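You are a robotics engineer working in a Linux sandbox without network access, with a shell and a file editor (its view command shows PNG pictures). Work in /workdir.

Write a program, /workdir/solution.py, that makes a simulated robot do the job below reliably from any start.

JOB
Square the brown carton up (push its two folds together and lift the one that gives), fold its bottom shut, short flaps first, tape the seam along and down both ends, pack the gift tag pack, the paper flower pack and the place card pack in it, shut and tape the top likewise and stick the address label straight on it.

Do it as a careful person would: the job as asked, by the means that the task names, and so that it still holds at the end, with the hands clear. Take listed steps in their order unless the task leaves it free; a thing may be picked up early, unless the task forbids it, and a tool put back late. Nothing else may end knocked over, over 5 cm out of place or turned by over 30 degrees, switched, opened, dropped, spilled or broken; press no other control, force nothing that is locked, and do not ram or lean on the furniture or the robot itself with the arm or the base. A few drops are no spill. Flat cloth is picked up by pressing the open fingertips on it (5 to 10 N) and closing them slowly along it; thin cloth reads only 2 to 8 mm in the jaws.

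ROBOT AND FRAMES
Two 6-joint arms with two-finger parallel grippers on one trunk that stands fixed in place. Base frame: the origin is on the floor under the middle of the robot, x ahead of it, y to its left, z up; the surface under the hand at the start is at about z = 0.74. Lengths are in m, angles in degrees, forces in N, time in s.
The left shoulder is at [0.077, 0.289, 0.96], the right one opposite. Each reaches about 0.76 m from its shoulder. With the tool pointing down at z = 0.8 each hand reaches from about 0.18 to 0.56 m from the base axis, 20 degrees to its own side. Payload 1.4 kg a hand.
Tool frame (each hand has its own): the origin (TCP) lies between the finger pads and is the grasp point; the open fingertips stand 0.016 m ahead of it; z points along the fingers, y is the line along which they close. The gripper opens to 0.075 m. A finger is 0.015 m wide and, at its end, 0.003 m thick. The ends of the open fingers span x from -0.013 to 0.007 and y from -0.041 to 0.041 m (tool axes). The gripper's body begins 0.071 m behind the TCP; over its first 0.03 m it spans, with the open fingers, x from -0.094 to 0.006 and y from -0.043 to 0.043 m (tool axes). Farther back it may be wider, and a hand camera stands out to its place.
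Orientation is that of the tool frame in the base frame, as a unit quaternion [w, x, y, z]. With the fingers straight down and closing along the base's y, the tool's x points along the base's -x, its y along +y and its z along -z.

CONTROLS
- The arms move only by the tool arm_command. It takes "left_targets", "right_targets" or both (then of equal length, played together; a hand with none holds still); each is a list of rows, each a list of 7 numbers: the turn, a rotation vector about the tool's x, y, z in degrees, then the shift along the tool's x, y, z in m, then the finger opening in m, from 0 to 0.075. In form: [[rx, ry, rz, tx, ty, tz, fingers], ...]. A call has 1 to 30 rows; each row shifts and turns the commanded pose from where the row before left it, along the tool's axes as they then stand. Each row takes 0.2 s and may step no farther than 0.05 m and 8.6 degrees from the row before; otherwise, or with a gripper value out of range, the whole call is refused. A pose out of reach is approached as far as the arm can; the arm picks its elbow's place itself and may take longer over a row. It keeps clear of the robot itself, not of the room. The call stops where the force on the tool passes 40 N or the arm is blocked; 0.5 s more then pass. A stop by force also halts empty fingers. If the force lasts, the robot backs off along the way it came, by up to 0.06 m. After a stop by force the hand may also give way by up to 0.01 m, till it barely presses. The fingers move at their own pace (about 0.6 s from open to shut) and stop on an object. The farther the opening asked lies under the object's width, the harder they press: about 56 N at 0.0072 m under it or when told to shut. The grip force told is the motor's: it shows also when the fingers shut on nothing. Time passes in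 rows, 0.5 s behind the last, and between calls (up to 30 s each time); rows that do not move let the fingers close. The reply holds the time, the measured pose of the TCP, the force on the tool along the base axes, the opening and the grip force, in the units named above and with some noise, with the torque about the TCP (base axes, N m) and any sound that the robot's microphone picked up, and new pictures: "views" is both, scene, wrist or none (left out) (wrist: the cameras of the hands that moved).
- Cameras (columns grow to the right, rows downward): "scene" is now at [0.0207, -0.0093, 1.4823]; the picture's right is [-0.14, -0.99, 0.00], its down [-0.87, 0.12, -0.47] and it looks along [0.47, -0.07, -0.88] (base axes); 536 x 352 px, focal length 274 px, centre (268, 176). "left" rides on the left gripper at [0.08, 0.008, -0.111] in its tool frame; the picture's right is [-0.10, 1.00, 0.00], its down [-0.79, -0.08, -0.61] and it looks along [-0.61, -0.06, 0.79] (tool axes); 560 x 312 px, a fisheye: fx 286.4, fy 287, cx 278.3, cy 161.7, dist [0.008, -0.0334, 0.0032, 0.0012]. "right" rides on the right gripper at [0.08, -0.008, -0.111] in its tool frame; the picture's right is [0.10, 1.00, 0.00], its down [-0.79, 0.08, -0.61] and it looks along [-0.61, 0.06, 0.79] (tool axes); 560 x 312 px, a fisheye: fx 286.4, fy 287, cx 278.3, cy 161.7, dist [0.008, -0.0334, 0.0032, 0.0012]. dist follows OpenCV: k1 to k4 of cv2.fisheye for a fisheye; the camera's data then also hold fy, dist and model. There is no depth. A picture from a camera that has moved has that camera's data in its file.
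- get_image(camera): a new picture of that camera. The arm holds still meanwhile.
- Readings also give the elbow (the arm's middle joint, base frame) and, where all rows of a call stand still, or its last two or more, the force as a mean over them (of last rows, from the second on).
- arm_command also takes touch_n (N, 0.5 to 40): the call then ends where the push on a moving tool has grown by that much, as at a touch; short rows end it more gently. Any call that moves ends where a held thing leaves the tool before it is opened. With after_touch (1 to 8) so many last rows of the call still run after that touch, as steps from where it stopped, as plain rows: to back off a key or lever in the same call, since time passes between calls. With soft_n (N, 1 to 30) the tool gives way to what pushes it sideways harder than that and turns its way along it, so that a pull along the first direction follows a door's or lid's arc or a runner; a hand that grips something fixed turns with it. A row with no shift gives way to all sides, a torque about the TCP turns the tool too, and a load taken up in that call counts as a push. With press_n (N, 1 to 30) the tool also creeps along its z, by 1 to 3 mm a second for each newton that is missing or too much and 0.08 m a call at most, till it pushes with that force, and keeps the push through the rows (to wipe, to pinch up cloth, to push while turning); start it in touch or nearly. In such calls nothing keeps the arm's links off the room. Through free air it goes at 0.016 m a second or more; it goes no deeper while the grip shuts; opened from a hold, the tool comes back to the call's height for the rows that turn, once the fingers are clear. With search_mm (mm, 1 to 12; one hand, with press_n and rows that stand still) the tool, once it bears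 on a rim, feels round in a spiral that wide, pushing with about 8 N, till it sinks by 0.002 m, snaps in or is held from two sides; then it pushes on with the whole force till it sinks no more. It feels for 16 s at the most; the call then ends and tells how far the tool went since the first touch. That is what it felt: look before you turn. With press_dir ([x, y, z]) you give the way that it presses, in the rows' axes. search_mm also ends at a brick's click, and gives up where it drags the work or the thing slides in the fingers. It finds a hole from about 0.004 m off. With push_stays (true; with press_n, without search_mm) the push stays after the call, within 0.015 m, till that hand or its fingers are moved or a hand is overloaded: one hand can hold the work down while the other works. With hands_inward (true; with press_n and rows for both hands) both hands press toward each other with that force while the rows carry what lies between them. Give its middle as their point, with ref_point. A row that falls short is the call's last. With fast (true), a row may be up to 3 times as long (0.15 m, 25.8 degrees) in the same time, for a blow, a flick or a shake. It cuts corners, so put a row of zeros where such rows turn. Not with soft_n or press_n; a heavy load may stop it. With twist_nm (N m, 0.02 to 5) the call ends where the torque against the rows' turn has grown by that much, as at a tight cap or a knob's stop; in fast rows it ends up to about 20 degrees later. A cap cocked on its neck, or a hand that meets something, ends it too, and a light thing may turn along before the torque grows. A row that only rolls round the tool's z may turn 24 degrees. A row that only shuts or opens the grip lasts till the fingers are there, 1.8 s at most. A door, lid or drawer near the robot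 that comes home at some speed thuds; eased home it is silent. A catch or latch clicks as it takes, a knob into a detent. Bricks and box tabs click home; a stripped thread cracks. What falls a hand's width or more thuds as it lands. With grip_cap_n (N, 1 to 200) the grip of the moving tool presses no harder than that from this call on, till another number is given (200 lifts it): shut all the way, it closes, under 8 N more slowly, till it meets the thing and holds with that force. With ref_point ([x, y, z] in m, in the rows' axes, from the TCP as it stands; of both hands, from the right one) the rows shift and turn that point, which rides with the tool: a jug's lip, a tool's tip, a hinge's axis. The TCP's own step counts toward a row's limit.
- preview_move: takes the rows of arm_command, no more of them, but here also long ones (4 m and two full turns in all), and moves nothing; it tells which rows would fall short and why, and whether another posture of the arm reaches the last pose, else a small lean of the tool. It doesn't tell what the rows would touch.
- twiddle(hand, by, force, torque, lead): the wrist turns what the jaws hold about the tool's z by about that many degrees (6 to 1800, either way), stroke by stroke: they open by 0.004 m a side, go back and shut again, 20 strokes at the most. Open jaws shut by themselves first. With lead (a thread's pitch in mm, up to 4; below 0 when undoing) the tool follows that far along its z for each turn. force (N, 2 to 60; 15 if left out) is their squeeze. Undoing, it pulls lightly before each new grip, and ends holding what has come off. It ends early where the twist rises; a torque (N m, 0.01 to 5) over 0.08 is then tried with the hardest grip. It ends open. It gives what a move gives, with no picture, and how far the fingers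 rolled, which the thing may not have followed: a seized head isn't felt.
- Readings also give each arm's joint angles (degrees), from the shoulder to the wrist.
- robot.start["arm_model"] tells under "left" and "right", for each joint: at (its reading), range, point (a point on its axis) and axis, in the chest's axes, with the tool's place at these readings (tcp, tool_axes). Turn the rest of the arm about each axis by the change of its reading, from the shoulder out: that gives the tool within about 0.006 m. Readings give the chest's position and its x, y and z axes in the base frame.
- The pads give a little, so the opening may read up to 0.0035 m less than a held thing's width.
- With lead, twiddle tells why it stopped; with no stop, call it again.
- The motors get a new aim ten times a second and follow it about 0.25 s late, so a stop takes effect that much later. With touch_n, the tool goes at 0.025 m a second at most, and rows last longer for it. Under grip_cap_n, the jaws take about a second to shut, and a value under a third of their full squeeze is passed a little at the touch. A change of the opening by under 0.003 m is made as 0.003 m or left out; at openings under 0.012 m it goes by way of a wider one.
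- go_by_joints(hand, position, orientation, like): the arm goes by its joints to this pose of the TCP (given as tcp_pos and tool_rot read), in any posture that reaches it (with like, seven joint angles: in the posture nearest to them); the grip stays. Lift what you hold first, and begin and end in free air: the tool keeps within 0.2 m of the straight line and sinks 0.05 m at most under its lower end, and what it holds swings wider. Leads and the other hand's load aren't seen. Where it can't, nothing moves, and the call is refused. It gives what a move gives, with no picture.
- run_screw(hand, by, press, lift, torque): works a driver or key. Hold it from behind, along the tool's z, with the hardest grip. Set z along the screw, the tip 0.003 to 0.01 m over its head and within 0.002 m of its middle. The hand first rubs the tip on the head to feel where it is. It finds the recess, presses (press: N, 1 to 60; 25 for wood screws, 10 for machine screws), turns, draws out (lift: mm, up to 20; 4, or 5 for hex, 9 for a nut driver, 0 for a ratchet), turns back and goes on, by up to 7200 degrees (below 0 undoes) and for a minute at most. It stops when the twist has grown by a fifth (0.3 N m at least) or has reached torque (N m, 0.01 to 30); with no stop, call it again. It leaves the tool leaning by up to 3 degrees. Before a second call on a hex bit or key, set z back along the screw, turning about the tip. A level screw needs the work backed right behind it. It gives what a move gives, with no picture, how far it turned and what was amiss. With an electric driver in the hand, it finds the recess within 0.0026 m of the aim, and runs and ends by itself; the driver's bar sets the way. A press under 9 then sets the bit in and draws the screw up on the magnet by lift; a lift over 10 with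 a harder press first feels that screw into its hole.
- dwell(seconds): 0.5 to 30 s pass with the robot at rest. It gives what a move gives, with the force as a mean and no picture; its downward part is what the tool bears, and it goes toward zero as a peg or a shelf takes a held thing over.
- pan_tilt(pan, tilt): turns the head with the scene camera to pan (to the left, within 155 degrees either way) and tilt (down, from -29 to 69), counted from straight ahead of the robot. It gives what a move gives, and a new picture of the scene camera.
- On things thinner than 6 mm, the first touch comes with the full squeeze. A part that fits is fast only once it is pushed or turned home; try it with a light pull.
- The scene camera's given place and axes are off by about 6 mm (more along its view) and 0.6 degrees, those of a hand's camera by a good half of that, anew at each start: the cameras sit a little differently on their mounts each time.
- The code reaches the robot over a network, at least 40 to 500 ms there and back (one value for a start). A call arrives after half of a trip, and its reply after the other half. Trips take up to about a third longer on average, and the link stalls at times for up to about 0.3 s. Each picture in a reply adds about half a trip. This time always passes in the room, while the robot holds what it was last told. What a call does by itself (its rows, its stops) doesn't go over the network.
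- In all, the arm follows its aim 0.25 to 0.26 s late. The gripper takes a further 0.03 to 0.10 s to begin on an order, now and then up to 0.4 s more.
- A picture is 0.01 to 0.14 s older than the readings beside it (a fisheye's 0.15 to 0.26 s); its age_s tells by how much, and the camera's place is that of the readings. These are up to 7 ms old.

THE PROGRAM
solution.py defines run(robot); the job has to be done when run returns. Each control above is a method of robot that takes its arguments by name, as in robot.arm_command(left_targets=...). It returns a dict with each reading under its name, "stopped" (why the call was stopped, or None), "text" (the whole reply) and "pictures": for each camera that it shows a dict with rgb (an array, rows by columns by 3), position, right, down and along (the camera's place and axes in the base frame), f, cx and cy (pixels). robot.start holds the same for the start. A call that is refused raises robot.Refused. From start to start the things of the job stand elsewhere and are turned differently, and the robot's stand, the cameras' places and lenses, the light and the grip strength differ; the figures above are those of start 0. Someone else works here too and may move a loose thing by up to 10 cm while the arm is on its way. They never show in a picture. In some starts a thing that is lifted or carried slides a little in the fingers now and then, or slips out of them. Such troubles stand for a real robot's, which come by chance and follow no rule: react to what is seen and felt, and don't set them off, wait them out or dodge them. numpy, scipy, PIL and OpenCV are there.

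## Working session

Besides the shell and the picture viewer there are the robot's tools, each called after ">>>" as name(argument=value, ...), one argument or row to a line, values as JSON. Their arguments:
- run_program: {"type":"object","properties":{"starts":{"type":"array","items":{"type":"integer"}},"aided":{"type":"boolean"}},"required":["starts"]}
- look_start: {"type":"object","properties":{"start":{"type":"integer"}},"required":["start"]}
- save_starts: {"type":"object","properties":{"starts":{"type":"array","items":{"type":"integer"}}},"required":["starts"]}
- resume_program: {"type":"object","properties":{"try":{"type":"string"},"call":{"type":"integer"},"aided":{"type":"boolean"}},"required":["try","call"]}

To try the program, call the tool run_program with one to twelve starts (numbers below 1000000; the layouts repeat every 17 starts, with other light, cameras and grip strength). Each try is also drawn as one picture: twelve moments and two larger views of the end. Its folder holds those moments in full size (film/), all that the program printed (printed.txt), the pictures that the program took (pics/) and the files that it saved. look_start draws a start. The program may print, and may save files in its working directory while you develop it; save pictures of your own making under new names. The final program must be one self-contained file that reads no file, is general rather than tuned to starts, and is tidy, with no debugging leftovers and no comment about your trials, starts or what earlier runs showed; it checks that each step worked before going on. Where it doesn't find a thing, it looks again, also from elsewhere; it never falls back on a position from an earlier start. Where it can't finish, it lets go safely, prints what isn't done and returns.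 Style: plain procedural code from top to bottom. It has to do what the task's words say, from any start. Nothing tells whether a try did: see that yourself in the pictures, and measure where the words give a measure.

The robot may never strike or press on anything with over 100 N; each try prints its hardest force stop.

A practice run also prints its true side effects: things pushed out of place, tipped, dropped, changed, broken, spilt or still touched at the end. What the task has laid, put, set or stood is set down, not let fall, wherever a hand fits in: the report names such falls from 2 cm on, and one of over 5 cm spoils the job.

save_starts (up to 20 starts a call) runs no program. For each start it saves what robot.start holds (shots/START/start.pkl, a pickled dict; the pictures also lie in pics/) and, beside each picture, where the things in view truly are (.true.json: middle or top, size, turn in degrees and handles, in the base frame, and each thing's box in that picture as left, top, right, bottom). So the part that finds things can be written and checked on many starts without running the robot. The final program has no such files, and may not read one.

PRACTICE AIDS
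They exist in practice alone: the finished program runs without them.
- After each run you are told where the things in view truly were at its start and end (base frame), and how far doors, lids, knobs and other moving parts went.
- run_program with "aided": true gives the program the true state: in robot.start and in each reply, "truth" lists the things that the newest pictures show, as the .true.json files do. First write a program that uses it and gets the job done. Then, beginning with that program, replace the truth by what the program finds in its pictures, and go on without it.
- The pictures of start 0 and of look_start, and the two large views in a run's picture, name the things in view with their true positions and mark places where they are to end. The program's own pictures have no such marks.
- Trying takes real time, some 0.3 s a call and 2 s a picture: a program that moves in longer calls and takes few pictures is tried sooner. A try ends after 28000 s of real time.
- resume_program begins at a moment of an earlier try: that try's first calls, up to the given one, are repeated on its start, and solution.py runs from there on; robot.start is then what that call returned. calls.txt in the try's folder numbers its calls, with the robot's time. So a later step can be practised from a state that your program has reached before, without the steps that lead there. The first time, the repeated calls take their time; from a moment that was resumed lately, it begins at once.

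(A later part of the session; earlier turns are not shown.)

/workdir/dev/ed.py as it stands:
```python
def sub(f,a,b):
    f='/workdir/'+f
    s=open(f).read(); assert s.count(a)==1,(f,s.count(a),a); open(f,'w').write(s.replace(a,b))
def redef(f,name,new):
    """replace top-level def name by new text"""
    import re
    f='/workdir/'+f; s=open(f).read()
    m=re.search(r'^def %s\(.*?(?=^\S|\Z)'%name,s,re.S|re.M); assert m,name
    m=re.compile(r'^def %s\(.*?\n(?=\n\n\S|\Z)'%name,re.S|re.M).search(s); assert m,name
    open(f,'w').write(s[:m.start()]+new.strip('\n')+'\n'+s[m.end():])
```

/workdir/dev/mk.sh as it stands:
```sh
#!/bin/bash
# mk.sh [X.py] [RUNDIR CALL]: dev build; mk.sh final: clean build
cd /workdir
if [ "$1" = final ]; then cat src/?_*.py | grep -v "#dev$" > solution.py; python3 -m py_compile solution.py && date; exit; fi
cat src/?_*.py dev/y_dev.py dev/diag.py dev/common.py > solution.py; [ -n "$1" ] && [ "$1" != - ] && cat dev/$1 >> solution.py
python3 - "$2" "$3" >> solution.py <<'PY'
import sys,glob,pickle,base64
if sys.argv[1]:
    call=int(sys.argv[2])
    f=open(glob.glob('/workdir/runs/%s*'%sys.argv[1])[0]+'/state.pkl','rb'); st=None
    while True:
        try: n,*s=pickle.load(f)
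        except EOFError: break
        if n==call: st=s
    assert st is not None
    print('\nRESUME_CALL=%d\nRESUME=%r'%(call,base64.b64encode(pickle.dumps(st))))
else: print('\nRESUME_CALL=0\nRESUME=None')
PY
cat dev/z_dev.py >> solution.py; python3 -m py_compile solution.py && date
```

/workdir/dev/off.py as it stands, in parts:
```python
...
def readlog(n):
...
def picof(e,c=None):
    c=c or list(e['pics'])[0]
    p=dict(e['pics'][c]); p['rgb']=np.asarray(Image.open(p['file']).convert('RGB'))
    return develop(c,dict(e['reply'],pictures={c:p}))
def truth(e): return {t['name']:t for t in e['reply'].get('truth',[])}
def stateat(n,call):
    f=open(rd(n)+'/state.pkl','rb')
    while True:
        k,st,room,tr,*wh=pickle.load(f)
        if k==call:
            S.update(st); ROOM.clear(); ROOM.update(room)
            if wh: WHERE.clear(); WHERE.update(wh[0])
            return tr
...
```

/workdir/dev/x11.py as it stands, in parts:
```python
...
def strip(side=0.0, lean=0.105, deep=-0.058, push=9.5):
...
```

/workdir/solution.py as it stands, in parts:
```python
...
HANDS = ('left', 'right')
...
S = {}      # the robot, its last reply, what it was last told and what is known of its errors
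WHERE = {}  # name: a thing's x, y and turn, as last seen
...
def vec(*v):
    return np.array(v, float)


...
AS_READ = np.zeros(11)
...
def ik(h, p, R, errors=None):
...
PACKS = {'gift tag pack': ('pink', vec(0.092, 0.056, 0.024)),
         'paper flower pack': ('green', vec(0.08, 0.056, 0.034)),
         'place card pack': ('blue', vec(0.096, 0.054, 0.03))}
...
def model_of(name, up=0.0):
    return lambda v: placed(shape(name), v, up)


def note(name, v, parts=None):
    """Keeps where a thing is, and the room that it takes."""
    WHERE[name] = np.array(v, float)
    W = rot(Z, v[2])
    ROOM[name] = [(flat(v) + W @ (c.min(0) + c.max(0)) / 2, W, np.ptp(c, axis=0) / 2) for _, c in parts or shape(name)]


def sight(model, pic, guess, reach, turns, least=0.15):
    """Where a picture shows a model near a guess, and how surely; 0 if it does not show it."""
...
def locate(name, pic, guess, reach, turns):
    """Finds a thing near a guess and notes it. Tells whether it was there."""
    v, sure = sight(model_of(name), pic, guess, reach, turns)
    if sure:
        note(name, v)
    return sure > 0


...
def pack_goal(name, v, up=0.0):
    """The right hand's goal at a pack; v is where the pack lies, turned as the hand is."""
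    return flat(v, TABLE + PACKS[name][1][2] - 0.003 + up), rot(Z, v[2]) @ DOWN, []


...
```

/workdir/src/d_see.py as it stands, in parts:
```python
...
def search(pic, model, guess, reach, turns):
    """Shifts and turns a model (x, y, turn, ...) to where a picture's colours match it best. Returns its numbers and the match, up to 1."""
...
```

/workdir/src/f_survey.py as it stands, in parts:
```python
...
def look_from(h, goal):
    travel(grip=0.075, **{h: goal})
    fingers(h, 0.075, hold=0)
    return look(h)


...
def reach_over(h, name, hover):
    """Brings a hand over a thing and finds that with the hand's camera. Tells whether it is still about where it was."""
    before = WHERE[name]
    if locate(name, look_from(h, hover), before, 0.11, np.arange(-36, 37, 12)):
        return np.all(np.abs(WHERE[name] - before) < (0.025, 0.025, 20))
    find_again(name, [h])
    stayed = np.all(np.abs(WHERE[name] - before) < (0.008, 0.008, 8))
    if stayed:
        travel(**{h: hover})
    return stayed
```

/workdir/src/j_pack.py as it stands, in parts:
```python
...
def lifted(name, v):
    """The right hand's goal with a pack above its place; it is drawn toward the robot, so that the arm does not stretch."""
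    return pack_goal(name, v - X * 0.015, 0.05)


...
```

```bash
cd /workdir; python3 - <<'E'
exec(open('dev/ed.py').read())
sub('src/f_survey.py','''    before = WHERE[name]
    if locate(name, look_from(h, hover), before, 0.11, np.arange(-36, 37, 12)):
        return np.all(np.abs(WHERE[name] - before) < (0.025, 0.025, 20))
''','''    before, pic, turns = WHERE[name], look_from(h, hover), np.arange(-36, 37, 12)
    v, sure = sight(model_of(name), pic, before, 0.11, turns)
    if name in PACKS:
        # From afar, a pack's length may have been taken for its width.
        crosswise, surer = sight(model_of(name), pic, before + (0, 0, 90), 0.11, turns)
        if surer > sure + 0.3:
            v, sure = crosswise, surer
    if sure:
        note(name, v)
        return np.all(np.abs(v - before) < (0.025, 0.025, 20))
''')
E
dev/mk.sh final; python3 - <<'E'
import ast,builtins,re,symtable
src=open('/workdir/solution.py').read()
ns={}; exec(compile(src,'s','exec'),ns)
def walk(t):
    for s in t.get_symbols():
        if s.is_global() and s.is_referenced() and s.get_name() not in ns and not hasattr(builtins,s.get_name()): print('undefined',t.get_name(),s.get_name())
    for c in t.get_children(): walk(c)
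walk(symtable.symtable(src,'s','exec'))
names=[n.name for n in ast.parse(src).body if isinstance(n,ast.FunctionDef)]
print('unused',[n for n in names if len(re.findall(r'\b%s\b'%n,src))<2], 'dupes',[n for n in set(names) if names.count(n)>1])
print(max(map(len,src.split('\n'))), len(src.split('\n')))
print([l.strip() for l in src.split('\n') if 'print(' in l or 'TRUTH' in l or 'truth' in l or "S['seen']" in l or 'sounds' in l or 'open(' in l])
# offline check of the changed pack code with a logged picture
exec(open('/workdir/dev/off.py').read())
L=readlog('102_start134')
for n in (291,306,377):
    e=[e for e in L if e['n']==n][0]; stateat('102_start134',n-1); pic=picof(e); look_from=lambda h,g:pic
    name=[k for k in PACKS if k in WHERE][0]; b=WHERE[name].copy()
    print(n,name,b,reach_over('left',name,None),WHERE[name],truth(e)[name]['yaw'])
S['errors']=dict.fromkeys(HANDS,AS_READ)
v=vec(0.455,0.022,55)
for half in (0,180): print([ik('right',*g[:2]).round() for g in (pack_goal(name,v+(0,0,half)),pack_goal(name,v+(0,0,half),0.05),lifted(name,v+(0,0,half)))])
E
cp -r src bak/src103; cp solution.py bak/final103.py
```

```text
undefined top z
undefined top x
undefined top y
undefined top name
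undefined top colour
undefined top size
undefined top slope
undefined top h
undefined top slant
undefined top lean
undefined top flip
unused ['on_plane', 'run'] dupes []
140 2070
["print('Trouble in %s: %s' % (words, trouble))", "print('Not done: ' + '; '.join(step[0] for step in steps) + '.' if steps else 'The job is done.')"]
291 paper flower pack [  0.2134   0.2734 -94.8611] False [ 0.1986  0.2603 -0.5734] -1.0
306 paper flower pack [  0.26     0.06   -90.5311] False [ 0.2556  0.0812 -1.5548] -2.0
377 place card pack [0.342  0.146  9.3567] False [0.3622 0.2174 5.5149] 5.0
[array([ 40.,  85.,   3.,  92.,  90., -15.]), array([ 40.,  80.,  -0., 101.,  90., -15.]), array([ 41.,  79.,   6.,  95.,  90., -14.])]
[array([ 38.,  55.,  72.,  52.,  90., 163.]), array([ 38.,  51.,  69.,  60.,  90., 163.]), array([ 39.,  48.,  74.,  58.,  90., 164.])]
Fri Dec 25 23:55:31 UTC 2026
```

```bash
cd /workdir; grep -n -B3 -A8 "def on_plane" src/*.py; python3 - <<'E'
import re
p='/workdir/src/d_see.py'; s=open(p).read()
m=re.search(r'def on_plane\(.*?\n\n\n',s,re.S); print(repr(m.group(0)))
s=s.replace(m.group(0),''); open(p,'w').write(s)
E
dev/mk.sh final; python3 - <<'E'
import ast,re
src=open('/workdir/solution.py').read()
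names=[n.name for n in ast.parse(src).body if isinstance(n,ast.FunctionDef)]
print('unused',[n for n in names if len(re.findall(r'\b%s\b'%n,src))<2])
E
sed -n 1,233p src/d_see.py | head -120
```

```text
src/d_see.py-24-    return np.concatenate([c, np.ones_like(c[..., :1])], -1) @ pic['axes'].T
src/d_see.py-25-
src/d_see.py-26-
src/d_see.py:27:def on_plane(pic, pixels, z):
src/d_see.py-28-    d = rays(pic, pixels)
src/d_see.py-29-    return pic['at'] + d * (z - pic['at'][2]) / np.minimum(d[..., 2:], -1e-3)
src/d_see.py-30-
src/d_see.py-31-
src/d_see.py-32-def sample(image, pixels):
src/d_see.py-33-    """The image at these pixels; 0 outside it."""
src/d_see.py-34-    pixels = np.asarray(pixels, np.float32)
src/d_see.py-35-    grid = pixels.reshape(-1, pixels.shape[-2], 2)
"def on_plane(pic, pixels, z):\n    d = rays(pic, pixels)\n    return pic['at'] + d * (z - pic['at'][2]) / np.minimum(d[..., 2:], -1e-3)\n\n\n"
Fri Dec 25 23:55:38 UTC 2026
unused ['rays', 'run']


# ---------------------------------------------------------------- seeing

def project(pic, points):
    """The pixels of points of the base frame."""
    c = (points - pic['at']) @ pic['axes']
    if pic.get('model') != 'fisheye':
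        return (pic['cx'], pic['cy']) + pic['f'] * c[..., :2] / np.maximum(c[..., 2:], 1e-3)
    r = np.linalg.norm(c[..., :2], axis=-1, keepdims=True) + 1e-12
    angle = np.minimum(np.arctan2(r, c[..., 2:]), 1.45)
    bent = angle * np.polyval([*pic['dist'][::-1], 1], angle ** 2)
    return (pic['cx'], pic['cy']) + (pic['f'], pic['fy']) * c[..., :2] * bent / r


def rays(pic, pixels):
    """The directions in the base frame that these pixels look in."""
    c = (np.asarray(pixels, float) - (pic['cx'], pic['cy'])) / (pic['f'], pic.get('fy', pic['f']))
    if pic.get('model') == 'fisheye':
        angle = r = np.linalg.norm(c, axis=-1, keepdims=True) + 1e-12
        for _ in range(8):
            angle = r / np.polyval([*pic['dist'][::-1], 1], np.minimum(angle, 1.45) ** 2)
        c = c / r * np.tan(np.minimum(angle, 1.45))
    return np.concatenate([c, np.ones_like(c[..., :1])], -1) @ pic['axes'].T


def sample(image, pixels):
    """The image at these pixels; 0 outside it."""
    pixels = np.asarray(pixels, np.float32)
    grid = pixels.reshape(-1, pixels.shape[-2], 2)
    return cv2.remap(image, grid, None, cv2.INTER_LINEAR, borderMode=cv2.BORDER_CONSTANT).reshape(pixels.shape[:-1] + image.shape[2:])


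def camera_pose(pic, errors, mount):
    """Where a camera truly is, given the errors of its arm and of its mount (degrees, mm)."""
    at, axes = vec(*pic['position']), frame(pic['along'], vec(*pic['right']))
    at, axes = at + axes @ mount[3:] / 1000, axes @ turn(mount[:3])
    if pic['camera'] in HANDS:
        h = pic['camera']
        (p0, R0), (p1, R1) = fk(h, pic['joints'][h], AS_READ), fk(h, pic['joints'][h], errors[h])
        at, axes = p1 + R1 @ R0.T @ (at - p0), R1 @ R0.T @ axes
    return {'at': at, 'axes': axes}


def hand_parts(h, q, opening):
    p, R = fk(h, q)
    root, end = block(vec(-0.0445, 0.015, -0.071), vec(0.101, 0.03, 0)), block(vec(-0.0015, 0.0015, 0.016), vec(0.015, 0.003, 0))
    finger = np.vstack([root[:4], end[:4]]) + Y * opening / 2
    return [(None, p + c @ R.T) for c in (finger, finger * (1, -1, 1), block(vec(-0.045, 0, -0.075), vec(0.1, 0.1, 0.02)))]


def card_colour(pic, colours):
    """How a camera shows the flat carton; before that is found, how it shows the warmest part of the table's middle."""
    known = 'flat carton' in WHERE
    middle, half = (flat(WHERE['flat carton']), 0.07) if known else (vec(0.42, -0.2, 0), 0.2)
    pixels = project(pic, middle + np.stack(np.meshgrid(*[np.linspace(-half, half, 30)] * 2, [TABLE]), -1).reshape(-1, 3))
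    seen = sample(colours, pixels)[sample(pic['free'], pixels) > 0.99]
    if len(seen) < 20:
        raise Trouble('a camera does not show the carton')
    return np.median(seen[seen[:, 0] >= np.percentile(seen[:, 0], 20 if known else 70)], 0)


def develop(camera, reply):
    """A reply's picture with its camera's true pose, its colours as against the carton's, and where the robot hides the room."""
    pic = dict(reply['pictures'][camera], camera=camera, joints={h: joints(h, reply) for h in HANDS}, maps={})
    pic.update(camera_pose(pic, S['errors'], S['mount'][camera]))
    r, g, b = np.moveaxis(np.log(pic['rgb'].astype(np.float32) + 8), -1, 0)
    colours = np.dstack([r - b, g - (r + b) / 2 - 0.13 * (r - b), (r + g + b) / 3])
    if camera in HANDS:
        hidden = paint(pic, hand_parts(camera, pic['joints'][camera], reply[camera + '_finger_gap']))
    else:
        hidden = paint(pic, [(None, block(vec(0.1, 0, 0.89), vec(0.1, 0.82, 0.02)))])
    hidden = cv2.dilate(hidden, np.ones((9, 9)))
    for h in set(HANDS) - {camera}:
        middles, radii = balls(h, pic['joints'][h], load=False)
        depths = (middles - pic['at']) @ pic['axes'][:, 2]
        for pixel, radius, depth in zip(project(pic, middles), radii, depths):
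            if depth > 0.06 and np.abs(pixel - (pic['cx'], pic['cy'])).max() < 330:
                cv2.circle(hidden, pixel.astype(int).tolist(), int(pic['f'] * radius / depth), 1, -1)
    pic['free'] = (hidden == 0).astype(np.float32)
    if camera not in S['colours']:
        S['colours'][camera] = card_colour(pic, colours)
    pic['warm'], pic['green'], pic['light'] = np.moveaxis(colours - S['colours'][camera], -1, 0)
    return pic


def look(camera):
    return develop(camera, call('get_image', camera=camera))


def colour_map(pic, colour):
    """Per pixel: 1 where it has that colour, -1 where it has not, 0 where that cannot be told."""
    if colour not in pic['maps']:
        warm, green, light = pic['warm'], pic['green'], pic['light']
        tests = {'brown': lambda: [(warm + 0.13) / 0.11, (green + 0.1) / 0.04],
                 'pink': lambda: [(-green - 0.065) / 0.04, (warm + 0.56) / 0.08],
                 'green': lambda: [(green - 0.05) / 0.025, (warm + 0.8) / 0.1, (-0.05 - warm) / 0.1, (246.0 - pic['rgb'][..., 0]) / 5],
                 'blue': lambda: [(-1.26 * warm - 2 * green - 0.86) / 0.12, (warm + 1.4) / 0.1],
                 'navy': lambda: [(-warm - 0.85) / 0.2],
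                 'grey': lambda: [(warm + 0.85) / 0.2, (-warm - 0.36) / 0.08],
                 'orange': lambda: [(warm - 0.2) / 0.2],
                 'black': lambda: [(np.percentile(light, 80) - light - 0.6) / 0.2, (-warm - 0.36) / 0.08],
                 'white': lambda: [(light - np.percentile(light, 80) + 0.5) / 0.3, (-warm - 0.39) / 0.08]}[colour]()
        known = pic['free'] if colour in ('black', 'white') else pic['free'] * np.clip((light + 1.8) / 0.4, 0, 1)
        if colour in ('pink', 'green'):
            known = known * (pic['rgb'][..., 1] < 250)
        pic['maps'][colour] = (np.clip(np.min(tests, 0), -1, 1) * known).astype(np.float32)
    return pic['maps'][colour]


def rim_edges(pic, corners):
    """Those edges of a prism that form its outline in a picture, as pairs of corner numbers."""
    n = len(corners) // 2
    i, j = np.arange(n), (np.arange(n) + 1) % n
    a, b, c = np.array([np.r_[i, 0, n], np.r_[j, 1, n + 1], np.r_[i + n, 2, n + 2]])
    normals = np.cross(corners[b] - corners[a], corners[c] - corners[a])
    faces = ((pic['at'] - corners[a]) * normals).sum(1) * ((corners[a] - corners.mean(0)) * normals).sum(1) > 0
    edges = np.column_stack([np.r_[i, i + n, j], np.r_[j, j + n, j + n]])
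    return edges[np.r_[faces[:n] != faces[n], faces[:n] != faces[n + 1], faces[:n] != faces[j]]]
```

```bash
cd /workdir; python3 - <<'E'
import re
p='/workdir/src/d_see.py'; s=open(p).read()
m=re.search(r'def rays\(.*?\n\n\n',s,re.S)
s=s.replace(m.group(0),''); open(p,'w').write(s)
E
dev/mk.sh final; grep -n "rays\|on_plane" solution.py; python3 - <<'E'
import ast,re
src=open('/workdir/solution.py').read()
names=[n.name for n in ast.parse(src).body if isinstance(n,ast.FunctionDef)]
print('unused',[n for n in names if len(re.findall(r'\b%s\b'%n,src))<2])
E
rm -rf bak/src103; cp -r src bak/src103; cp solution.py bak/final103.py
```

```text
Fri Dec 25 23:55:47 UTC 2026
unused ['run']
```

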